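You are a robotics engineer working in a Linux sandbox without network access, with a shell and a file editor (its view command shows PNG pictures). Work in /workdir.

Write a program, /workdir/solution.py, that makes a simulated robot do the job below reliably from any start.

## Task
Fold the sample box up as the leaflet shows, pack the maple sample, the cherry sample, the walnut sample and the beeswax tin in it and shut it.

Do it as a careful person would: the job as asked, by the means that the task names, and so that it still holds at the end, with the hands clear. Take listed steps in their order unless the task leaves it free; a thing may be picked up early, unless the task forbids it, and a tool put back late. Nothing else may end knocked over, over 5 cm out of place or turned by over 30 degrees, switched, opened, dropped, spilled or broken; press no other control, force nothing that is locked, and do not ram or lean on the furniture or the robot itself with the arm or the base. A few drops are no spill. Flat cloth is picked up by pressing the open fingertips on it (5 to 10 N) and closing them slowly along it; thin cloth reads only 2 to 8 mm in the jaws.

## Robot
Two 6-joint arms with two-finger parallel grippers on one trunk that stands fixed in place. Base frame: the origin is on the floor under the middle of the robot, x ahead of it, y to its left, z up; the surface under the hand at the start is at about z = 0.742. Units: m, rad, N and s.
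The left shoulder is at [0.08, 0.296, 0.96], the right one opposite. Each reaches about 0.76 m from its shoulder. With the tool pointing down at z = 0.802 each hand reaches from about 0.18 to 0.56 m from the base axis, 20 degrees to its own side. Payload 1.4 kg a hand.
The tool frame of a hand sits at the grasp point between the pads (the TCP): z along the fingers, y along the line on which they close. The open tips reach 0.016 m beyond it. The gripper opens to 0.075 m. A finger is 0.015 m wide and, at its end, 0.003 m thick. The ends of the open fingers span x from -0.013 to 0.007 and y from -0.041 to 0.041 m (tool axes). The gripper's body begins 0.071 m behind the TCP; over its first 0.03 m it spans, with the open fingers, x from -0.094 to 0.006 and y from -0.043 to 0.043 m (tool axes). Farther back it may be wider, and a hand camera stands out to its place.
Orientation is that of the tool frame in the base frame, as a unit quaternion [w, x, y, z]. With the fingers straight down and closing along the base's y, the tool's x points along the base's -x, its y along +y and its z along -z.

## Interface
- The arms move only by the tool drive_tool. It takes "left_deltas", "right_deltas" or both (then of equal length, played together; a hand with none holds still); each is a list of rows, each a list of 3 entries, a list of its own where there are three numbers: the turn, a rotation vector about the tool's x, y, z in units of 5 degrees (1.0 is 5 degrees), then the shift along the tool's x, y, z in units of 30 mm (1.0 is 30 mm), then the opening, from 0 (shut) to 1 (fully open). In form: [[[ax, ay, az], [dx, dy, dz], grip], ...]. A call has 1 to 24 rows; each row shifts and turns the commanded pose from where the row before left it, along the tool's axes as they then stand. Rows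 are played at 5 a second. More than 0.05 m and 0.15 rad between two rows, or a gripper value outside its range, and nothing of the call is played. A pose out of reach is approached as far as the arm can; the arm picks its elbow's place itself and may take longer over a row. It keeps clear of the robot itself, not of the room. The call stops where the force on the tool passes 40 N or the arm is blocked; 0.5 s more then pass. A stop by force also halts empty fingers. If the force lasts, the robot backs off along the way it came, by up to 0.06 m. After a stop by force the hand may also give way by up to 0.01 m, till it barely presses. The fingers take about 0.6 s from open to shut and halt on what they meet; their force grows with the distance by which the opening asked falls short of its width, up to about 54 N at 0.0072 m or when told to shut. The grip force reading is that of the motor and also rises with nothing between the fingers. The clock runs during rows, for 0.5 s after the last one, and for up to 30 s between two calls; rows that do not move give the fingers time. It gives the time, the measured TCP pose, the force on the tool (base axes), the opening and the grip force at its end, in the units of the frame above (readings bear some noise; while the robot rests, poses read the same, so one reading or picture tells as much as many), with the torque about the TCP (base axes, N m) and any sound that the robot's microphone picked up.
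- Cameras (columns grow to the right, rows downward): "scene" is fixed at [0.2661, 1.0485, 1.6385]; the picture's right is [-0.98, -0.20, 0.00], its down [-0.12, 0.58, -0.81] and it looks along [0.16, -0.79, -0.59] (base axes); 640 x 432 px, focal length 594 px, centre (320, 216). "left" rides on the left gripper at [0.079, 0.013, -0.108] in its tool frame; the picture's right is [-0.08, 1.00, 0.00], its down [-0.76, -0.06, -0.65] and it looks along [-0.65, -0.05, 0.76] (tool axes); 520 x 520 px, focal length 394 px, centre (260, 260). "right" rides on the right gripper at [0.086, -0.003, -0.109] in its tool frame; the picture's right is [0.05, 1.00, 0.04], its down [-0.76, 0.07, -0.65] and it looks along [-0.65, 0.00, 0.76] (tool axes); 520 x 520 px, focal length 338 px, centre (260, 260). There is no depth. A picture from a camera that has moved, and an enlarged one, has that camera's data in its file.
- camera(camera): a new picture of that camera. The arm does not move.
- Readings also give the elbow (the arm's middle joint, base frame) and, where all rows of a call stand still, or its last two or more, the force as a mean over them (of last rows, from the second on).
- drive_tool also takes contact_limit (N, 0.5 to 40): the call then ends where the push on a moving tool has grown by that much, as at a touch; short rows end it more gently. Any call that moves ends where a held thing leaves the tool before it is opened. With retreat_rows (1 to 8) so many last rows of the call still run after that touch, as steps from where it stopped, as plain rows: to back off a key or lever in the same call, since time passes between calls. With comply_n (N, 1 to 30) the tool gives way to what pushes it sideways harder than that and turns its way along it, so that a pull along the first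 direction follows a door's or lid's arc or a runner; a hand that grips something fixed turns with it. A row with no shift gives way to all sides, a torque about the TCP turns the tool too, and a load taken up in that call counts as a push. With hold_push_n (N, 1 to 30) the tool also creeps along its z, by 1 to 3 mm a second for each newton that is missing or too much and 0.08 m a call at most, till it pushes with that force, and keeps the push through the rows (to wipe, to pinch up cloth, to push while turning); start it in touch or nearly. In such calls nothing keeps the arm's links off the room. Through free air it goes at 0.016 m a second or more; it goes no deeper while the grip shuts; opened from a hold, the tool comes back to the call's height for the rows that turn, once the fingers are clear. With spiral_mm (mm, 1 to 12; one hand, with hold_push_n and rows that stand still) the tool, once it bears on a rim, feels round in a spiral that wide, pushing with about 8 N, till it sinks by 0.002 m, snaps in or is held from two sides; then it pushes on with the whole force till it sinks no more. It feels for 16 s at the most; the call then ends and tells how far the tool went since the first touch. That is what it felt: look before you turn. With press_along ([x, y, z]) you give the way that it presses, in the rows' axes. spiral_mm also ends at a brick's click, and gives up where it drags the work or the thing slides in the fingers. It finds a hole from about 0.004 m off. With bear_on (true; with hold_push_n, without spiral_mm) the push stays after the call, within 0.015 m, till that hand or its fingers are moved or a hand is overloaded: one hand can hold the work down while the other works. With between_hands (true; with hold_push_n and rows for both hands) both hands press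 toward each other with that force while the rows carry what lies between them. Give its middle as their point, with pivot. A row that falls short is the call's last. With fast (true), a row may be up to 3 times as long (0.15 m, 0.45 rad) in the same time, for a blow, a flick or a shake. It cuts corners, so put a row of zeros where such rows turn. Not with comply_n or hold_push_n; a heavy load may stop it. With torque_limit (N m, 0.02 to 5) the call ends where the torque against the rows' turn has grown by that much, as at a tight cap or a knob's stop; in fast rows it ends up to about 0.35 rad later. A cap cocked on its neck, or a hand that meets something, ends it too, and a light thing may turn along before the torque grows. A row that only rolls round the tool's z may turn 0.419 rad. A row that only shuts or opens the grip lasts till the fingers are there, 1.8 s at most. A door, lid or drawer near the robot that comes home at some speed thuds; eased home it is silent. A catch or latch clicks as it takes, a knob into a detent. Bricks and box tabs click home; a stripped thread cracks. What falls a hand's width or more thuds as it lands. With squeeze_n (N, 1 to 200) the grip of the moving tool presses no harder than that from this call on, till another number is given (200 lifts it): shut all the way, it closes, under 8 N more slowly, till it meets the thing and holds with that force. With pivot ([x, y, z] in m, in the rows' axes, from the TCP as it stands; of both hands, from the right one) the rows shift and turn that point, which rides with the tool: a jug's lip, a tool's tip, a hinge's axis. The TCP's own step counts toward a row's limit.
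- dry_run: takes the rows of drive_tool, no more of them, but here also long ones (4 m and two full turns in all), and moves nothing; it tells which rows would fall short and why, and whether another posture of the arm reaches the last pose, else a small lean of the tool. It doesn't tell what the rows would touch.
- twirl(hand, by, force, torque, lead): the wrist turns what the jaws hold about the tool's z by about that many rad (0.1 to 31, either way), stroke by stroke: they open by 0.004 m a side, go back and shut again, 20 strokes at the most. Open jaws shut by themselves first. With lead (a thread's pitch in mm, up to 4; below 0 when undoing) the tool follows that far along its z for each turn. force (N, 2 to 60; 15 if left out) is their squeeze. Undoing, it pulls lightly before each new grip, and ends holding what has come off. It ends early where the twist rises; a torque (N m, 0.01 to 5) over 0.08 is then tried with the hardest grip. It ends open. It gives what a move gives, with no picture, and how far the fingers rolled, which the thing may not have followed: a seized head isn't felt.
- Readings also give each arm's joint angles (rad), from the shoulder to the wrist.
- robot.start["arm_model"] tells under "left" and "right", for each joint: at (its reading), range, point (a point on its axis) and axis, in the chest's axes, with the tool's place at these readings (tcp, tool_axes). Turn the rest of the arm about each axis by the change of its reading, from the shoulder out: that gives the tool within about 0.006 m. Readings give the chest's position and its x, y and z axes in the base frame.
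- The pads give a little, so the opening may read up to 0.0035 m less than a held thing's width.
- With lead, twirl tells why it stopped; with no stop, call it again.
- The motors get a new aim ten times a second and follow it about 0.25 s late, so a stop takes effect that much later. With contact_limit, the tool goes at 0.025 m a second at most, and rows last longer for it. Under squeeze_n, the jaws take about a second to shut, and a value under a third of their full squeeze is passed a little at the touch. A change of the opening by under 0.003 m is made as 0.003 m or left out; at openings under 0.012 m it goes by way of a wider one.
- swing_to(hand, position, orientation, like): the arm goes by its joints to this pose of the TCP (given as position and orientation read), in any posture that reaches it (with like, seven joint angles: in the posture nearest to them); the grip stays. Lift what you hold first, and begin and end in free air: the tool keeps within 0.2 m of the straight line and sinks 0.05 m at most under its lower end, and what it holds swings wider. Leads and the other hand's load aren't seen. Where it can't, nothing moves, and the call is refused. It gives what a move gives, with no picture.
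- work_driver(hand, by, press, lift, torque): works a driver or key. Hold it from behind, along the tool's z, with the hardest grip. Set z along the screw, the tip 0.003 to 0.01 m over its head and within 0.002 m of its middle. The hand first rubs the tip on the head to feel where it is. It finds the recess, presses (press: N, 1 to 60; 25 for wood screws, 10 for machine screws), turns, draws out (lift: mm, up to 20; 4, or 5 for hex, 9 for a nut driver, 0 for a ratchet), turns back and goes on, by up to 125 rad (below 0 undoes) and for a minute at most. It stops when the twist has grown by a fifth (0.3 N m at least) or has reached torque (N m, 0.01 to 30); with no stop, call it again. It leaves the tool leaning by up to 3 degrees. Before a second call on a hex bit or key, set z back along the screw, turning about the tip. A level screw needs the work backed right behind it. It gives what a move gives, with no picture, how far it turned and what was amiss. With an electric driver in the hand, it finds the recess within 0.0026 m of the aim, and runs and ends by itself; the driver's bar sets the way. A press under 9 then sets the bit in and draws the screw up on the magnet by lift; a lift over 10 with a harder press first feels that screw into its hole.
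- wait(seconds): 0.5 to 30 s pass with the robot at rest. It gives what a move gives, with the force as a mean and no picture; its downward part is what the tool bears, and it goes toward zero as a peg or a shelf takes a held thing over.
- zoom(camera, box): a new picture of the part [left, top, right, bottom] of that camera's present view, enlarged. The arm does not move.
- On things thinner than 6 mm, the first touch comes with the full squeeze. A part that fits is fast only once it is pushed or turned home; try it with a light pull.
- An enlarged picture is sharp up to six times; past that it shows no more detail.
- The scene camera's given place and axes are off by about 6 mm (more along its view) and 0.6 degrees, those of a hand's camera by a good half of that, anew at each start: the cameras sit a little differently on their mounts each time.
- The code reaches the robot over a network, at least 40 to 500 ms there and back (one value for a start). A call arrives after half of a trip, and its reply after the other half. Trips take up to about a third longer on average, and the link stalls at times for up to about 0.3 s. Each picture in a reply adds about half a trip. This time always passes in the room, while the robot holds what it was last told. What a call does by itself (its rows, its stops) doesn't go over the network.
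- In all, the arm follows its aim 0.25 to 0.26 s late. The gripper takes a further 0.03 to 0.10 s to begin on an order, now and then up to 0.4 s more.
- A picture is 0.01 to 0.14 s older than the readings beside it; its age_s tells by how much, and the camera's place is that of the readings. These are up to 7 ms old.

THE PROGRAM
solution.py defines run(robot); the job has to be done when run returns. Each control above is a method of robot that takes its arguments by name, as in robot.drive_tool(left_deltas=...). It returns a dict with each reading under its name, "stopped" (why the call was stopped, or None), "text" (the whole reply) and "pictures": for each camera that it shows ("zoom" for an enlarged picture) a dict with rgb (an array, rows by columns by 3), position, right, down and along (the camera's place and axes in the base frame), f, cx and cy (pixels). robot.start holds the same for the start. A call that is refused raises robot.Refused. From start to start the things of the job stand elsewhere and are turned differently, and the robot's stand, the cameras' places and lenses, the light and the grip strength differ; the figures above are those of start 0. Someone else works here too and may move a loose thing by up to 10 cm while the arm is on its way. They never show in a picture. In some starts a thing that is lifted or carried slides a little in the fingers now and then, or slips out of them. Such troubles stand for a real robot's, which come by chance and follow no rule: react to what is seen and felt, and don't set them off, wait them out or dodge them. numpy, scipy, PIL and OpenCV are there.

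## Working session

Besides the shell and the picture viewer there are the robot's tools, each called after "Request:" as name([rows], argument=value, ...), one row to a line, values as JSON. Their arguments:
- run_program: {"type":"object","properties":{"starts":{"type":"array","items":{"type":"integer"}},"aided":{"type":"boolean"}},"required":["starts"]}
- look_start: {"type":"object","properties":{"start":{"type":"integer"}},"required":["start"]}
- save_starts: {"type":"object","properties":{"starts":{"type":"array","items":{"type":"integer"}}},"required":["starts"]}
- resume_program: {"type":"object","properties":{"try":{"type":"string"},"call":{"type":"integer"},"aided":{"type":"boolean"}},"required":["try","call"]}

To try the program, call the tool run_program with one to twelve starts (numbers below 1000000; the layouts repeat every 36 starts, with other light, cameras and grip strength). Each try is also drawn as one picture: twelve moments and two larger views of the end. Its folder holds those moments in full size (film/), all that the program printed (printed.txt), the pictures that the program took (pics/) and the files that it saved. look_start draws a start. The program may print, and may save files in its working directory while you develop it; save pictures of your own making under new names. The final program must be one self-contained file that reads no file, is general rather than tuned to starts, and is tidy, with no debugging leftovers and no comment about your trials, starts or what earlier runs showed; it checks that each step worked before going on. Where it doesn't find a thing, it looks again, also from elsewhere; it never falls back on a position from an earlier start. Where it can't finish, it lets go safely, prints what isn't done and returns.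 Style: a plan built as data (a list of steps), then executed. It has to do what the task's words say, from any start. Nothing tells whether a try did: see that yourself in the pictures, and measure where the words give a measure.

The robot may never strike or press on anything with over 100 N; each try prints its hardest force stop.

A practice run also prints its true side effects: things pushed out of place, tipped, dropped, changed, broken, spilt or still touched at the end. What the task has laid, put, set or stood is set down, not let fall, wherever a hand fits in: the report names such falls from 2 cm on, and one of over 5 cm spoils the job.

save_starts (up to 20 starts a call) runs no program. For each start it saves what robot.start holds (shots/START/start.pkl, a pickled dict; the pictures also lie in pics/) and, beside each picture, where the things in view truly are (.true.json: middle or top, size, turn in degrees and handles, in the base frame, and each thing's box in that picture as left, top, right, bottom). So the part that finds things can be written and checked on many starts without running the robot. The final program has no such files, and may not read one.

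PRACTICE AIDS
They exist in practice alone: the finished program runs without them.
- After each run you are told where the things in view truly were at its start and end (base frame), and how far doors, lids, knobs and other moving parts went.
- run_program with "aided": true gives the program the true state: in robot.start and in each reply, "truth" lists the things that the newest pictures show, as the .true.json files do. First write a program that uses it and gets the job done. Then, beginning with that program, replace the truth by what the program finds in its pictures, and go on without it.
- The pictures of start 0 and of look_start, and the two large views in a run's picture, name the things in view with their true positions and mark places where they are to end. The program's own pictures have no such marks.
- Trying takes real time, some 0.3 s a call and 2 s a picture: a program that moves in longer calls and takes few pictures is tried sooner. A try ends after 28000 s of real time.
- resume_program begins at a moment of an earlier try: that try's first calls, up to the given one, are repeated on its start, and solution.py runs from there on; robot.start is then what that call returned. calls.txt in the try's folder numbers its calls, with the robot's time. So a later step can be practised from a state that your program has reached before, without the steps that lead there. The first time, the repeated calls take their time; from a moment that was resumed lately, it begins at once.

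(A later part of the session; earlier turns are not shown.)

```bash
cd /workdir && cat src/rig.py src/space.py
```

```text
# ---------------------------------------------------------------- the robot

class Failure(Exception):
    """A step can't be done."""


class Halt(Failure):
    """The robot has ended a move early."""


def tool_axes(along, x_hint):
    """Orientation with the fingers along a direction and the camera's side toward another."""
    z = unit(along)
    x = unit(np.asarray(x_hint, float) - z * (z @ x_hint))
    return np.column_stack([x, np.cross(z, x), z])


class Goal:
    """A true pose of a tool, with the force that it exerts there at one of its points and the jaws' gap."""

    def __init__(self, place, force=(0, 0, 0), point=(0, 0, 0), opening=None, rows=1):
        self.pose, self.opening, self.rows = place, opening, rows
        self.load = np.concatenate([force, np.cross(place[:3, :3] @ point, force)])


class Rig:
    """Moves the arms to true poses and takes pictures from true places."""

    clicks = 0

    def __init__(self, robot):
        self.robot = robot
        self.reply = robot.start
        self.arms = {hand: Arm(robot.start, hand) for hand in HANDS}
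        self.scene = View(robot.start["pictures"]["scene"], "scene")

    def joints(self, hand):
        """The motor angles, sharpened by the finer reading of the tool's position."""
        q = read_joints(self.reply, hand)
        T, J = self.arms[hand].chain.jacobian(q)
        return q + np.linalg.pinv(J[:3], 0.05) @ (self.reply[hand + "_position"] - T[:3, 3])

    def tool(self, hand):
        arm = self.arms[hand]
        return arm.frames(self.joints(hand), swing=arm.drift[0])[0]

    def aim(self, hand):
        return self.arms[hand].tool(self.arms[hand].aim)

    def gap(self, hand):
        return self.reply[hand + "_finger_gap"]

    def balls(self, hand):
        return arm_balls(self.arms[hand], self.joints(hand), self.gap(hand))

    def push(self, hand, point):
        """The force that a point of the tool exerts, from how far the joints trail their command."""
        arm, q = self.arms[hand], self.joints(hand)
        T, points, axes = arm.chain.frames(q)
        torques = STIFFNESS * (arm.chain.solve(arm.sent, q)[0] - q - arm.drift * DEAD_BAND)
        levers = np.cross(axes, apply(T, point) - points)
        return np.linalg.lstsq(levers / FRICTION[:, None], torques / FRICTION, rcond=None)[0]

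    def cut_short(self, hand):
        """Whether the motors' effort shows that the robot has dropped the command that was sent."""
        arm, q = self.arms[hand], self.joints(hand)
        T, J = arm.chain.jacobian(q)
        if np.linalg.norm(arm.sent[:3, 3] - T[:3, 3]) < (0.012 if arm.load.any() else 0.035):
            return False
        felt = -J.T @ np.concatenate([self.reply[hand + "_force"], self.reply[hand + "_wrist_torque"]])
        missing = STIFFNESS * (arm.chain.solve(arm.sent, q)[0] - q) - felt
        weights = np.linalg.inv(J.T * np.repeat((1.5, 0.05), 3) ** 2 @ J + np.diag(FRICTION ** 2))
        return missing @ weights @ missing > felt @ weights @ felt + 40

    def play(self, paths, **options):
        """Plays lists of (motor angles, load, opening), aiming beyond them by what the joints give under the load."""
        rows = {hand: [] for hand in paths}
        for k in range(max(map(len, paths.values()))):
            ahead, parts = {}, 1
            for hand, path in paths.items():
                arm = self.arms[hand]
                q, arm.load, arm.grip = path[min(k, len(path) - 1)]
                arm.drift, arm.aim = np.clip(arm.drift + (q - arm.aim) / 0.006, -1, 1), q
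                ahead[hand] = arm.chain.forward(arm.beyond(q, arm.load) + arm.drift * DEAD_BAND)
                shift, angle = np.linalg.norm(difference(arm.sent, ahead[hand]).reshape(2, 3), axis=1)
                parts = max(parts, 1 + int(shift / 0.0499), 1 + int(angle / 0.1499))
            for hand, T in ahead.items():
                arm = self.arms[hand]
                for left in range(parts, 0, -1):
                    step = inverse(arm.sent) @ blend(arm.sent, T, 1 / left)
                    arm.sent = T if left == 1 else arm.sent @ step
                    rows[hand].append(([np.round(rotvec_of(step[:3, :3]) / np.radians(5), 6).tolist(),
                                        np.round(step[:3, 3] / 0.03, 6).tolist(), float(arm.grip)], arm.sent))
        for first in range(0, len(rows[hand]), 24):
            for hand in rows:
                options[hand + "_deltas"], sent = map(list, zip(*rows[hand][first:first + 24]))
                self.arms[hand].sent = sent[-1]
            self.reply = self.robot.drive_tool(**options)
            self.clicks += self.reply["text"].count("click")
            dropped = self.reply["stopped"] or any(map(self.cut_short, HANDS))
            if dropped or "out of reach" in self.reply["text"]:
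                for hand, arm in self.arms.items():
                    if dropped or hand + " hand out of reach" in self.reply["text"]:
                        arm.aim, arm.load = self.joints(hand), np.zeros(6)
                        arm.sent = arm.chain.forward(arm.aim)
                raise Halt("an arm was stopped on its way")

    def move(self, goals, speed=0.15, rest=0, **options):
        """Takes tools along straight lines through lists of goals, in step with each other."""
        goals = {hand: way if isinstance(way, list) else [way] for hand, way in goals.items()}
        paths = {hand: [(self.arms[hand].aim, self.arms[hand].load, self.arms[hand].grip)] for hand in goals}
        now = {hand: self.aim(hand) for hand in goals}
        for k in range(max(map(len, goals.values()))):
            ahead = {hand: way[k] for hand, way in goals.items() if k < len(way) and way[k] is not None}
            count = 1
            for hand, goal in ahead.items():
                step = difference(now[hand], goal.pose)
                count = max(count, goal.rows, int(np.ceil(max(
                    np.linalg.norm(step[:3]) / min(0.04, speed / 5), np.linalg.norm(step[3:]) / min(0.11, speed * 2),
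                    np.linalg.norm(goal.load[:3] - paths[hand][-1][1][:3]) / 3))))
            for hand, path in paths.items():
                q, load, grip = path[-1]
                for share in np.arange(1, count + 1) / count:
                    if hand not in ahead:
                        path.append(path[-1])
                        continue
                    goal = ahead[hand]
                    q, miss = self.arms[hand].solve(blend(now[hand], goal.pose, share), q)
                    if miss > 0.004:
                        raise Failure(f"the {hand} hand can't reach its way")
                    opening = grip if goal.opening is None else grip + (np.clip(goal.opening / 0.075, 0, 1) - grip) * share
                    path.append((q, load + (goal.load - load) * share, opening))
            now.update({hand: goal.pose for hand, goal in ahead.items()})
        self.play({hand: path[1:] + [path[-1]] * rest for hand, path in paths.items()}, **options)

    def swing(self, postures):
        """Takes arms through lists of motor angles."""
        paths = {}
        for hand, stops in postures.items():
            arm, path = self.arms[hand], []
            stops = [arm.aim] + list(stops)
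            fine = [a + (b - a) * share for a, b in zip(stops[:-1], stops[1:])
                    for share in np.linspace(0, 1, 2 + int(np.abs(b - a).max() / 0.012))[1:]]
            T, q, previous = arm.sent, arm.aim, arm.aim
            for ahead in fine:
                step = difference(T, arm.chain.forward(ahead))
                if np.linalg.norm(step[:3]) > 0.046 or np.linalg.norm(step[3:]) > 0.14 or np.abs(ahead - q).max() > 0.17:
                    path.append(previous)
                    T, q = arm.chain.forward(previous), previous
                previous = ahead
            paths[hand] = [(q, np.zeros(6), arm.grip) for q in path + [stops[-1]] * 3]
        self.play(paths)

    def look(self, hand):
        arm = self.arms[hand]
        view = View(self.robot.camera(camera=hand)["pictures"][hand], hand, self.tool(hand) @ arm.camera_on_tool())
        view.joints, view.swing, view.gap = self.joints(hand), arm.drift[0], self.gap(hand)
        view.hidden = hand_outline(view, arm.camera_on_tool(), view.gap)
        view.hide(self.balls(other_hand(hand)))
        return view

    def look_scene(self, points):
        """An enlarged picture of the part of the scene that holds these points."""
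        pixels = self.scene.pixels(points)
        low = np.clip(pixels.min(axis=0) - 8, 0, self.scene.size - 60)
        high = np.clip(pixels.max(axis=0) + 8, low + 60, self.scene.size)
        reply = self.robot.zoom(camera="scene", box=[int(v) for v in (*low, *high)])
        view = View(reply["pictures"]["zoom"], "scene", self.scene.place)
        view.hide(np.vstack([self.balls(hand) for hand in HANDS]))
        return view


FINGER_MARK = vec(0.0048, 0, 0.0165) + 0.003 * vec(-0.84, 0, -0.54)
JOINT_SCATTER = np.radians([0.06, 0.04, 0.04, 0.07, 0.1, 0.12])


class Survey:
    """Sightings of the flat blank and the fingertips, and the arms' and cameras' errors that explain them."""

    def __init__(self, rig, blank):
        self.rig = rig
        self.blanks = [blank]
        self.sightings = []
        self.fingertips = {}
        self.scene_error = np.zeros(6)

    def add(self, view, found):
        seen, covariance = found
        covariance = covariance + np.diag(vec(2, 2, 2, 8, 8, 4) * 1e-4) ** 2
        if view.camera in HANDS:
            _, points, axes = self.rig.arms[view.camera].frames(view.joints)
            R = self.blanks[-1][:3, :3]
            J = np.vstack([(np.cross(axes, self.blanks[-1][:3, 3] - points) @ R).T, (axes @ R).T]) * JOINT_SCATTER
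            covariance = covariance + J @ J.T
        self.sightings.append((view, len(self.blanks) - 1, seen, np.linalg.inv(np.linalg.cholesky(covariance))))

    def misses(self, camera, errors, blanks):
        if camera == "scene":
            out = [errors / vec(0.006, 0.006, 0.012, 0.01, 0.01, 0.01)]
        else:
            arm = self.rig.arms[camera]
            out = [(errors - ERROR_USUAL) / ERROR_SPREAD]
            if camera in self.fingertips:
                view, travel, tips = self.fingertips[camera]
                marks = view.pixels(FINGER_MARK + np.outer([-0.5, 0.5], EY) * travel, arm.camera_on_tool(errors))
                thickness = (tips[3] - tips[2]) / 2
                out.append((marks - [tips[0] + thickness, tips[1] - thickness]).ravel() / 0.4)
        for view, stage, seen, weights in self.sightings:
            if view.camera == camera:
                place = (nudged(view.given, errors) if camera == "scene" else
                         arm.frames(view.joints, errors, view.swing)[0] @ arm.camera_on_tool(errors))
                out.append(weights @ difference(np.eye(4), inverse(blanks[stage]) @ place @ seen))
        return np.concatenate(out)

    def solve(self):
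        """Gauss-Newton over the blank's place and the errors of both arms and the scene camera."""
        def moved(step):
            return [nudged(blank, vec(u, v, step[0], 0, 0, angle))
                    for blank, (u, v, angle) in zip(self.blanks, step[1:ends[0]].reshape(-1, 3))]
        errors = {"scene": self.scene_error, **{hand: arm.errors for hand, arm in self.rig.arms.items()}}
        ends = np.cumsum([1 + 3 * len(self.blanks)] + [len(e) for e in errors.values()])
        for _ in range(3):
            rows, values = [], []
            for (camera, e), first, last in zip(errors.items(), ends, ends[1:]):
                value = self.misses(camera, e, self.blanks)
                J = np.zeros((len(value), ends[-1]))
                J[:, :ends[0]] = np.array([self.misses(camera, e, moved(d)) - value for d in 1e-6 * np.eye(ends[0])]).T
                J[:, first:last] = np.array([self.misses(camera, e + d, self.blanks) - value
                                             for d in 1e-6 * np.eye(len(e))]).T
                trust = (1 + (value / 4) ** 2) ** -0.5
                rows.append(J * 1e6 * trust[:, None])
                values.append(value * trust)
            step = -np.linalg.lstsq(np.vstack(rows), np.concatenate(values), rcond=None)[0]
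            self.blanks = moved(step)
            for e, first, last in zip(errors.values(), ends, ends[1:]):
                e += step[first:last]
            if np.abs(step).max() < 2e-3:
                break
        self.rig.scene.place = nudged(self.rig.scene.given, self.scene_error)


# ---------------------------------------------------------------- free space

def hand_balls(gap, camera):
    """Balls (x, y, z, radius in the tool frame) that cover a hand and its camera."""
    half = gap / 2
    finger = [(-0.001, 0.0015, 0.012, 0.005), (-0.004, 0.002, 0.002, 0.009), (-0.008, 0.004, -0.014, 0.014),
              (-0.019, 0.004, -0.017, 0.012), (-0.008, 0.008, -0.034, 0.015), (-0.034, 0.008, -0.038, 0.016),
              (-0.008, 0.013, -0.062, 0.019), (-0.033, 0.013, -0.060, 0.018), (-0.058, 0.013, -0.063, 0.018),
              (-0.082, 0.013, -0.070, 0.018)]
    balls = [(x, side * (half + y), z, r) for x, y, z, r in finger for side in (1, -1)]
    balls += [(x, y, -0.085, 0.026) for x in (-0.013, -0.044, -0.075) for y in (-0.026, 0.026)]
    balls += [(-0.044, 0, -0.115, 0.036), (-0.044, 0, -0.15, 0.036), (-0.044, 0, -0.185, 0.04), (-0.085, 0, -0.11, 0.02)]
    rod = vec(-0.02, 0, -0.125)
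    balls += [(*(rod + (camera - rod) * share), 0.011) for share in (0.2, 0.4, 0.6, 0.8)]
    return np.array(balls + [(*(camera + vec(0.008, 0, -0.01)), 0.021)])


def arm_balls(arm, q, gap):
    """Balls (base frame) that cover an arm from the shoulder to the fingertips."""
    T, points, axes = arm.frames(q)
    hand = hand_balls(gap, arm.mount[:3, 3])
    hand[:, :3] = apply(T, hand[:, :3])
    forearm = points[2] + rot(-axes[2] * 1.33) @ unit(points[3] - points[2]) * 0.06
    links = [(*(a + (b - a) * share), radius) for a, b, count, radius in
             ((points[1], points[2], 6, 0.046), (forearm, points[3], 7, 0.041), (points[3], points[4], 3, 0.042))
             for share in np.linspace(0, 1, count)]
    return np.vstack([hand, links[1:]])


class Block:
    """An obstacle: a cuboid given by its pose and its extent in that frame."""

    def __init__(self, place, low, high):
        self.into = inverse(place)
        self.middle, self.half = (vec(*high) + low) / 2, (vec(*high) - low) / 2

    def clearance(self, balls):
        beyond = np.abs(apply(self.into, balls[:, :3]) - self.middle) - self.half
        return np.min(np.linalg.norm(np.maximum(beyond, 0), axis=1) + np.minimum(beyond.max(axis=1), 0) - balls[:, 3])


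class Balls:
    """An obstacle made of balls."""

    def __init__(self, balls):
        self.balls = balls

    def clearance(self, balls):
        return np.min(cdist(balls[:, :3], self.balls[:, :3]) - balls[:, 3:] - self.balls[:, 3])


TRUNK = [Block(np.eye(4), (-0.2, -0.42, 0.83), (0.13, 0.42, 0.895)),
         Block(np.eye(4), (-0.12, -0.06, 0.0), (0.03, 0.06, 1.6))]


def find_way(arm, goal, gap, obstacles, wish=0.025):
    """Motor angles to pass through from the arm's aim to a goal, clear of the obstacles; None if there's no way."""
    def room(q):
        balls = arm_balls(arm, q, gap)
        return min(obstacle.clearance(balls) for obstacle in obstacles)

    start = arm.aim
    ends = [(q, min(wish, room(q) - 0.002)) for q in (start, goal)]

    def free(q):
        return room(q) > min([wish] + [least + 0.04 * np.abs(q - end).max() for end, least in ends])

    def straight(a, b):
        shares = np.linspace(0, 1, 2 + int(np.abs(b - a) @ vec(1, 1, 1, 0.6, 0.5, 0.35) / 0.05))[1:]
        return all(free(a + (b - a) * share) for share in random.permutation(shares))

    random = np.random.default_rng(0)
    if straight(start, goal):
        return [goal]
    trees = [[(start, None)], [(goal, None)]]
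    for attempt in range(1500):
        tree, other = trees[attempt % 2], trees[1 - attempt % 2]
        spread = min(1.0, 0.2 + attempt / 150) * vec(0.5, 0.6, 0.6, 0.7, 0.6, 0.7)
        aim = start + (goal - start) * random.uniform() + random.normal(size=6) * spread - vec(0, 0.2, 0, 0, 0, 0)
        near = min(tree, key=lambda node: np.abs(node[0] - aim).sum())
        q = near[0] + (aim - near[0]) * random.choice([0.25, 0.5, 1.0])
        q = np.clip(q, arm.chain.low + SAFE_FROM_LOW, arm.chain.high - SAFE_FROM_HIGH)
        if not straight(near[0], q):
            continue
        tree.append((q, near))
        for link in (other[0], min(other, key=lambda node: np.abs(node[0] - q).sum())):
            if straight(q, link[0]):
                halves = []
                for node in (tree[-1], link)[::1 - 2 * (attempt % 2)]:
                    halves.append([])
                    while node:
                        halves[-1].append(node[0])
                        node = node[1]
                stops, way = halves[0][::-1] + halves[1], []
                while len(stops) > 1:
                    stops = stops[next(k for k in range(len(stops) - 1, 0, -1) if k == 1 or straight(stops[0], stops[k])):]
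                    way.append(stops[0])
                return way
    return None


SAFE_FROM_LOW = vec(0.1, 0.3, 0.35, 0.1, 0.3, 0.05)
SAFE_FROM_HIGH = vec(0.1, 0.1, 0.3, 0.06, 0.3, 0.05)
```

```bash
cd /workdir && cat src/carton.py src/job.py
```

```text
# ---------------------------------------------------------------- the box

def both_halves(*corners):
    return [(-u, v) for u, v in corners[::-1]] + list(corners)


# The blank in mm; u across, v toward the lid. Name: (parent, point on the crease, way out from it, outline).
MIDDLE_PANELS = {
    "base": (None, (0, 0), (0, 1), both_halves((96.5, -81.5), (96.5, 81.5))),
    "front wall": ("base", (0, -81.5), (0, -1), both_halves((98, -132.5), (98, -81.5))),
    "wall top": ("front wall", (0, -132.5), (0, -1), both_halves((93.5, -139.5), (93.5, -132.5))),
    "inner wall": ("wall top", (0, -139.5), (0, -1), both_halves((91, -187.3), (93.5, -139.5))),
    "back wall": ("base", (0, 81.5), (0, 1), both_halves((96.7, 81.5), (96.7, 132.5))),
    "lid": ("back wall", (0, 132.5), (0, 1), both_halves((92, 132.5), (92, 285.5))),
    "flap": ("lid", (0, 285.5), (0, 1), both_halves((87.5, 285.5), (76, 328)))}
PAIRED_PANELS = {
    "side": ("base", (96.5, 0), (1, 0), [(96.5, -78), (147.5, -78), (147.5, 78), (96.5, 78)]),
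    "front ear": ("side", (96.5, -78), (0, -1), [(99.5, -78), (99.5, -137), (135.5, -137), (145.5, -117), (145.5, -78)]),
    "back ear": ("side", (96.5, 78), (0, 1), [(99.5, 78), (99.5, 137), (135.5, 137), (145.5, 117), (145.5, 78)]),
    "wing": ("lid", (92, 209), (1, 0),
             [(92, 138.5), (103, 142), (115, 151.5), (126, 167), (135, 186), (135, 262), (92, 278.7)])}


class Panel:
    """A stiff piece of the blank, in the flat blank's frame."""

    def __init__(self, parent, crease, out, outline, mirror=1):
        self.parent = parent
        self.crease, self.out = vec(mirror * crease[0], crease[1], 0) / 1000, vec(mirror * out[0], out[1], 0)
        self.axis = np.cross(self.out, EZ)
        self.corners = np.array([(mirror * u, v, 0) for u, v in outline]) / 1000
        self.length = np.max((self.corners - self.crease) @ self.out)
        normals, levels, marks, ways = [EZ, -EZ], [CARD / 2] * 2, [], []
        for a, b in zip(self.corners, np.roll(self.corners, -1, axis=0)):
            normal = unit(np.cross(b - a, EZ))
            normals.append(normal * np.sign(normal @ (a - self.corners.mean(axis=0))))
            levels.append(normals[-1] @ a)
            count = int(np.linalg.norm(b - a) / 0.0065)
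            for share in (np.arange(count) + 0.5) / count:
                marks += [a + (b - a) * share + face * CARD / 2 * EZ for face in (1, -1)]
                ways += [unit(b - a)] * 2
        self.normals, self.levels, self.marks, self.ways = map(np.array, (normals, levels, marks, ways))


class Carton:
    """The box: where its base lies and how far each crease is bent, in degrees."""

    def __init__(self, place):
        self.place = place
        self.near = 1 if place[0, 0] < 0 else -1
        self.panels = {name: Panel(*shape) for name, shape in MIDDLE_PANELS.items()}
        for word, mirror in (("near", self.near), ("far", -self.near)):
            for name, (parent, *shape) in PAIRED_PANELS.items():
                self.panels[f"{word} {name}"] = Panel(f"{word} side" if parent == "side" else parent, *shape, mirror)
        self.angles = dict.fromkeys(self.panels, 0.0)
        self.locked = set()

    def way(self, nearer, lidward, up):
        return self.place[:3, :3] @ vec(self.near * nearer, lidward, up)

    def at(self, nearer, lidward, up):
        """A point given in mm from the middle of the base."""
        return self.place[:3, 3] + self.way(nearer, lidward, up) / 1000

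    def measure(self, point):
        """The reverse of at."""
        return apply(inverse(self.place), point) * (1000 * self.near, 1000, 1000)

    def frames(self, changes=None):
        angles, frames = {**self.angles, **(changes or {})}, {None: self.place}
        for name, panel in self.panels.items():
            frames[name] = frames[panel.parent] @ about(panel.crease, turn(panel.axis, angles[name]))
        return frames

    def carried_by(self, name):
        names = [name]
        for other, panel in self.panels.items():
            if panel.parent in names:
                names.append(other)
        return names

    def corners(self):
        frames = self.frames()
        return np.vstack([apply(frames[name], panel.corners) for name, panel in self.panels.items()])

    def blocks(self, changes=None, but=()):
        frames = self.frames(changes)
        return [Block(frames[name], panel.corners.min(axis=0) - CARD / 2 * EZ, panel.corners.max(axis=0) + CARD / 2 * EZ)
                for name, panel in self.panels.items() if name not in but]

    def trace(self, frames, eye, rays):
        """For each ray, the depth at which it meets the card, and what it meets: 2 a face, 1 a cut edge, 0 nothing."""
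        depth, kind = np.full(len(rays), 9.0), np.zeros(len(rays), int)
        for name, panel in self.panels.items():
            slope = rays @ frames[name][:3, :3] @ panel.normals.T + 1e-12
            reach = (panel.levels - panel.normals @ apply(inverse(frames[name]), eye)) / slope
            entries = np.where(slope < 0, reach, -9.0)
            entry = entries.max(axis=1)
            hit = (entry > 0) & (entry < np.where(slope > 0, reach, 9.0).min(axis=1)) & (entry < depth)
            depth[hit], kind[hit] = entry[hit], 1 + (entries[hit].argmax(axis=1) < 2)
        return depth, kind

    def edges(self, view, frames, names):
        """The visible marks on these panels' edges: panel, point, pixel, ways along and across, brighter side."""
        owners = np.concatenate([[name] * len(self.panels[name].marks) for name in names])
        points = np.vstack([apply(frames[name], self.panels[name].marks) for name in names])
        ways = np.vstack([self.panels[name].ways @ frames[name][:3, :3].T for name in names])
        pixels, depth = view.pixels(points), apply(inverse(view.place), points)[:, 2]
        along = view.pixels(points + 0.001 * ways) - pixels
        keep = view.shows(pixels) & (depth > 0.03) & (np.linalg.norm(along, axis=1) * depth > 3e-4 * view.f)
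        owners, points, pixels, depth, along = (part[keep] for part in (owners, points, pixels, depth, along))
        across = along[:, ::-1] * (1, -1) / np.linalg.norm(along, axis=1, keepdims=True)
        (depth_a, kind_a), (depth_b, kind_b) = (
            self.trace(frames, view.place[:3, 3], view.rays(pixels + side * across)) for side in (-0.7, 0.7))
        keep = (np.minimum(depth_a, depth_b) > depth - 0.004) & ((kind_a != kind_b) | (np.abs(depth_a - depth_b) > 0.012))
        return [part[keep] for part in (owners, points, pixels, along, across, np.sign(kind_a - kind_b))]

    def contrast(self, view, edges, offsets):
        """How much each mark looks like its edge at these offsets (pixels) across it."""
        _, _, pixels, along, across, sign = edges
        steps = np.concatenate([offsets - 1, offsets + 1])
        line = pixels[:, None] + across[:, None] * steps[:, None]
        before, after = np.split(sum(sample(view.brown, line + along[:, None] * run) for run in range(-3, 4)) / 7, 2, axis=1)
        change = (before - after) / (before + after + 20)
        return np.where(sign[:, None] == 0, np.abs(change), change * sign[:, None])

    def search(self, views, name, candidates, panels):
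        """Sets a crease to the angle at which the pictures bear out these panels' edges best."""
        scores = -0.002 * np.abs(candidates - self.angles[name])
        for k, angle in enumerate(candidates):
            for view in views:
                edges = self.edges(view, self.frames({name: angle}), panels)
                if len(edges[0]):
                    contrast = self.contrast(view, edges, np.arange(-2.0, 2.1)).max(axis=1)
                    scores[k] += np.sum(np.clip(contrast, 0, 0.11) - 0.065)
        self.angles[name] = float(candidates[np.argmax(np.convolve(np.pad(scores, 1, "edge"), [0.5, 1, 0.5], "valid"))])

    def shift(self, views, names, reach):
        """Moves the model over the table to where the pictures' card-coloured parts are."""
        frames, middle = self.frames(), self.at(0, 40, 0)
        steps, angles = np.arange(-reach, reach + 1e-6, 0.003), np.arange(-round(330 * reach), round(330 * reach) + 1)
        moves = np.array([(x, y, 0) for x in steps for y in steps])
        scores = -0.1 * np.abs(angles)[:, None] - 40 * np.linalg.norm(moves, axis=1)
        for view in views:
            _, points, pixels, _, across, _ = self.edges(view, frames, names)
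            inward = across * 0.006 * view.f / apply(inverse(view.place), points)[:, 2:]
            ahead, behind = (self.trace(frames, view.place[:3, 3], view.rays(pixels + k * inward))[1] > 0 for k in (1, -1))
            inward, points = (inward * np.where(ahead, 1, -1)[:, None])[ahead != behind], points[ahead != behind]
            card = np.clip(view.warmth, -0.04, 0.14)
            for k, angle in enumerate(angles if len(points) else ()):
                pixels = view.pixels(apply(about(middle, turn(EZ, angle)), points) + moves[:, None])
                fit = sum(sample(card, pixels + run * inward) - sample(card, pixels - run * inward) for run in (0.4, 1))
                scores[k] += np.sum(np.where(view.shows(pixels), fit, 0.2), axis=1)
        k, move = np.unravel_index(scores.argmax(), scores.shape)
        self.place = pose(None, moves[move]) @ about(middle, turn(EZ, angles[k])) @ self.place

    def track(self, views, unsure, reach):
        """Finds the box again; unsure gives the span of angles in which to look for the creases that were worked."""
        sure = [name for name in self.panels if not any(name in self.carried_by(other) for other in unsure)]
        self.shift(views, sure, reach)
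        self.refine(views, sure, (), (0.008, 0.005, 0.003, 0.002))
        for k, (name, (low, high)) in enumerate(unsure.items()):
            later = [moved for other in list(unsure)[k + 1:] for moved in self.carried_by(other)]
            self.search(views, name, np.arange(low, high + 1, 1.5), [moved for moved in self.carried_by(name) if moved not in later])
        return self.refine(views, list(self.panels), unsure, (0.004, 0.003, 0.002, 0.0015))

    def refine(self, views, names, unsure, searches):
        """Fits place and angles to the edges. Tells for each panel how many marks fit and how many were looked for."""
        creases = list(self.panels)[1:]
        loose = [4 if name in unsure else 0.001 if name in self.locked else 0.3 if max(abs(self.angles[name]), self.angles[self.panels[name].parent]) < 1 else 0.8
                 for name in creases]
        spread = np.concatenate([[0.01, 0.01, 0.05], np.radians(loose)] + [
            np.repeat((0.004, 0.003) if view.camera == "scene" else (0.001, 0.005), 3) for view in views])
        total = np.zeros(len(spread))
        for search in searches:
            frames, rows, gaps, tally = self.frames(), [np.diag(1 / spread)], [-total / spread], {}
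            for k, view in enumerate(views):
                edges = owners, points, pixels, _, across, _ = self.edges(view, frames, names)
                if not len(owners):
                    continue
                scale = view.f / apply(inverse(view.place), points)[:, 2]
                window = np.maximum(search * scale, 2.0)
                offsets = np.arange(-np.ceil(window.max()), np.ceil(window.max()) + 0.1, 0.25)
                contrast = self.contrast(view, edges, offsets) * np.maximum(1 - 0.5 * (offsets / window[:, None]) ** 4, 0)
                gap, noise = offsets[contrast.argmax(axis=1)], np.maximum(0.0006 * scale, 0.7)
                weight = np.clip(contrast.max(axis=1) / 0.06 - 0.5, 0, 1) / (1 + (2 * gap / window) ** 2) / noise
                motions = [EX + 0 * points, EY + 0 * points, np.cross(EZ, points - self.place[:3, 3])]
                for name in creases:
                    panel, T = self.panels[name], frames[name]
                    motions.append(np.cross(T[:3, :3] @ panel.axis, points - apply(T, panel.crease))
                                   * np.isin(owners, self.carried_by(name))[:, None])
                for other in range(len(views)):
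                    motions += [-(other == k) * (axis + 0 * points) for axis in np.eye(3)]
                    motions += [-(other == k) * np.cross(axis, points - view.place[:3, 3]) for axis in np.eye(3)]
                slopes = np.sum((view.pixels(points + 1e-5 * np.array(motions)) - pixels) * across, axis=2).T * 1e5
                rows.append(slopes * weight[:, None])
                gaps.append(gap * weight)
                fits = (contrast.max(axis=1) > 0.05) & (np.abs(gap) < 1.7 * noise)
                for name in self.panels:
                    tally[name] = tally.get(name, 0) + vec(fits[owners == name].sum(), np.sum(owners == name))
            step = np.linalg.lstsq(np.vstack(rows), np.concatenate(gaps), rcond=None)[0]
            total += step
            self.place = pose(rot(EZ * step[2]) @ self.place[:3, :3], self.place[:3, 3] + (*step[:2], 0))
            for name, change in zip(creases, step[3:]):
                self.angles[name] += np.degrees(change)
            for view, change in zip(views, step[3 + len(creases):].reshape(-1, 6)):
                view.place = pose(rot(change[3:]) @ view.place[:3, :3], view.place[:3, 3] + change[:3])
        return {name: tally.get(name, vec(0, 0)) for name in self.panels}


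# ---------------------------------------------------------------- moving and looking

TIP = vec(-0.001, 0, 0.0165)
USUAL_POSTURE = vec(0.5, 0.5, 1.4, 1, 1.57, 0)
PARKED = vec(-0.3, -0.7, 2.2, 1.2, 1.57, 0)


def tip_at(R, point, tip=TIP):
    return pose(R, point - R @ tip)


def raised(T, height):
    return pose(None, height * EZ) @ T


class Bench:
    """What is known of the workplace, and how the arms get about in it."""

    def __init__(self, robot):
        self.rig = Rig(robot)
        self.table = 0.742
        self.leaflet = [Block(np.eye(4), (0.68, -0.4, 0), (1, 0.2, 1.05))]
        self.carton = None
        self.items = {}
        self.clasping = set()

    def low_things(self, but=()):
        """The table and what lies on it, but for some panels or items."""
        return ([Block(np.eye(4), (0.1, -2, 0), (2, 2, self.table))] + (self.carton.blocks(but=but) if self.carton else [])
                + [item.block() for name, item in self.items.items() if name not in but])

    def travel(self, hand, q, extra=()):
        arm = self.rig.arms[hand]
        obstacles = TRUNK + self.leaflet + self.low_things() + [Balls(self.rig.balls(other_hand(hand)))] + list(extra)
        way = find_way(arm, q, self.rig.gap(hand), obstacles)
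        if way is None:
            raise Failure(f"the {hand} arm finds no free way")
        self.rig.swing({hand: way})

    def park(self, hand):
        self.travel(hand, PARKED)

    def postures(self, hand, poses):
        """Motor angles for a series of poses; None if one is out of reach."""
        arm, found = self.rig.arms[hand], [USUAL_POSTURE]
        for T in poses:
            if np.linalg.norm(apply(T, (-0.044, 0, -0.166)) - arm.chain.points[0] - 0.04 * EZ) > 0.62:
                return None
            q, miss = arm.solve(T, found[-1])
            if miss > 5e-4:
                return None
            found.append(q)
        return found[1:]

    def choose(self, hand, options, gap=0.0, but=(), avoid=(), fingers=6, still=99, press=0):
        """Of options (cost, poses, anything), the cheapest that leaves room: (motor angles, poses, anything)."""
        arm, best = self.rig.arms[hand], (np.inf, None)
        high, low = TRUNK + self.leaflet, self.low_things(but)
        for cost, poses, payload in sorted(options, key=lambda option: option[0]):
            if cost >= best[0]:
                break
            postures, room = self.postures(hand, poses), 1.0
            for k, q in enumerate(postures or ()):
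                balls = arm_balls(arm, q, gap)
                room = min(room, np.min((q - arm.chain.low) / SAFE_FROM_LOW), np.min((arm.chain.high - q) / SAFE_FROM_HIGH),
                           *((thing.clearance(balls) - 0.008) / 0.025 for thing in high),
                           *((thing.clearance(balls) - 0.012) / 0.04 for thing in avoid),
                           *(thing.clearance(balls[fingers:]) / 0.012 for thing in (low if k < still else low[:1])))
            if postures and room > 0 and press:
                balls = arm_balls(arm, arm.beyond(postures[1], Goal(poses[1], -press * EZ, TIP).load), gap)
                room = min(room, *((thing.clearance(balls) - 0.008) / 0.025 for thing in [*TRUNK, *avoid]))
            if postures and room > 0:
                cost += 40 * (1 - room) + 70 * max(0, 1.1 - min(q[2] for q in postures))
                best = min(best, (cost, (postures, poses, payload), room), key=lambda option: option[0])
        if best[1] is None:
            raise Failure(f"the {hand} hand has no room")
        print('   choose', hand, 'cost %.0f room %.2f' % (best[0], best[2]), 'z', self.carton.place[:3,:3].T@best[1][1][0][:3,2]*100, 'q', np.degrees(best[1][0][0]).round(), 'min q3 %.0f' % np.degrees(min(q[2] for q in best[1][0]))) #D
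        return best[1]

    def leanings(self, hand, point):
        """(Cost, orientation) of a hand that points down at a place."""
        home = unit((self.rig.arms[hand].chain.points[0] - point) * (1, 1, 0))
        for lean in range(0, 51, 10):
            for aside in (0, -30, 30, -60, 60, -90, 90) if lean else (0,):
                tilt = turn(np.cross(EZ, turn(EZ, aside) @ home), lean)
                for roll in (0, -45, 45, -90, 90):
                    yield lean / 2 + abs(aside) / 30 + abs(roll) / 30, tilt @ tool_axes(-EZ, turn(EZ, roll) @ home)

    def swept(self, hand, postures, gap):
        return Balls(np.vstack([arm_balls(self.rig.arms[hand], q, gap) for q in postures]))

    def hold(self, hand, spots, avoid, force=25):
        """Presses the box to the table with the shut fingers at one of the spots, clear of what is to be avoided."""
        self.let_go(hand)
        options = [(cost + 2 * k, [raised(tip_at(R, spot), height) for height in (0.03, 0, 0.07)], None)
                   for k, spot in enumerate(spots) for cost, R in self.leanings(hand, spot)]
        postures, (above, T, _), _ = self.choose(hand, options, avoid=avoid, press=force)
        self.set_gap(hand, 0)
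        if self.swept(hand, postures, 0).clearance(self.rig.balls(other_hand(hand))) < 0.03:
            self.park(other_hand(hand))
        self.travel(hand, postures[0])
        self.rig.move({hand: [Goal(raised(T, -0.001)), Goal(T, -force * EZ, TIP)]}, speed=0.06)

    def clasp(self, hand, wall, spots, avoid, force=8):
        """Takes a wall between the jaws at one of the spots and holds the box down by it."""
        self.let_go(hand)
        along = self.carton.place[:3, :3] @ self.carton.panels[wall].axis
        options = []
        for (k, spot), side, lean in itertools.product(enumerate(spots), (1, -1), range(-40, 41, 10)):
            T = tip_at(turn(np.cross(EZ, along), lean) @ tool_axes(-EZ, side * along), self.carton.at(*spot, 28))
            options.append((abs(lean) / 2 + 2 * k, [raised(T, 0.055), T], None))
        postures, (_, T), _ = self.choose(hand, options, 0.03, but=self.carton.carried_by(wall), avoid=avoid, press=force)
        self.set_gap(hand, 0.034)
        if self.swept(hand, postures, 0.03).clearance(self.rig.balls(other_hand(hand))) < 0.03:
            self.park(other_hand(hand))
        self.travel(hand, postures[0])
        self.rig.move({hand: [Goal(T), Goal(T, opening=0), Goal(T, rows=5), Goal(T, -force * EZ, TIP)]}, speed=0.06, squeeze_n=25)
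        self.clasping.add(hand)

    def let_go(self, hand, height=0.06):
        """Lifts a hand that presses on the box or clasps it."""
        if hand in self.clasping:
            T = self.rig.tool(hand)
            self.rig.move({hand: [Goal(T, opening=0.034), Goal(T, rows=4), Goal(raised(T, height))]}, squeeze_n=200)
            self.clasping.remove(hand)
        elif self.rig.arms[hand].load.any():
            T = self.rig.aim(hand)
            self.rig.move({hand: [Goal(T), Goal(raised(T, 0.01), rows=2), Goal(raised(T, height))]})

    def settle(self, hand, goal, within=0.0012):
        """Brings a hand that has come to rest near a goal closer to it."""
        for _ in range(3):
            lag = goal.pose[:3, 3] - self.rig.tool(hand)[:3, 3]
            if np.linalg.norm(lag) < within:
                break
            further = copy.copy(goal)
            further.pose = pose(None, np.clip(0.8 * lag, -0.006, 0.006)) @ self.rig.aim(hand)
            self.rig.move({hand: further})

    def set_gap(self, hand, gap):
        if abs(self.rig.arms[hand].grip * 0.075 - gap) > 1e-4:
            self.rig.move({hand: Goal(self.rig.aim(hand), opening=gap)}, rest=1, squeeze_n=200)

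    def viewpoint(self, hand, point, toward):
        """Takes a hand to where its camera looks down on a point, from about the given side."""
        arm, options = self.rig.arms[hand], []
        sight = arm.mount[:3, :3] @ unit((0, -0.17, 1))
        for aside in range(-150, 181, 30):
            for lean in (-20, 0, 20):
                for sideways in (0, -20, 20):
                    R = tool_axes(-EZ, turn(EZ, aside) @ toward) @ turn(EY, -lean) @ turn(EX, sideways)
                    for distance in (0.33, 0.39):
                        T = tip_at(R, point, arm.mount[:3, 3] + distance * sight)
                        options.append((abs(aside) / 4 + (lean + 20) / 5 + abs(sideways) / 10 + 30 * distance, [T], None))
        margin = Block(np.eye(4), (0.1, -2, 0), (2, 2, self.table + 0.02))
        postures, _, _ = self.choose(hand, options, self.rig.gap(hand), fingers=0,
                                     avoid=[Balls(self.rig.balls(other_hand(hand))), margin])
        self.travel(hand, postures[0])

    def watch(self, hand, unsure=None, reach=0.015):
        """Finds the box and its creases anew, with one hand's camera and the scene camera."""
        corners = self.carton.corners()
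        views = [self.rig.look(hand), self.rig.look_scene(np.vstack([corners, corners + 0.05 * EZ]))]
        before = copy.deepcopy(self.carton), [v.place.copy() for v in views] #D
        tally = self.carton.track(views, unsure or {}, reach)
        report(self, views, before, unsure, reach, tally) #D
        fitting, sought = sum(tally.values())
        if fitting < max(40, 0.45 * sought):
            raise Failure("the box isn't seen where it should be")
        return tally
```

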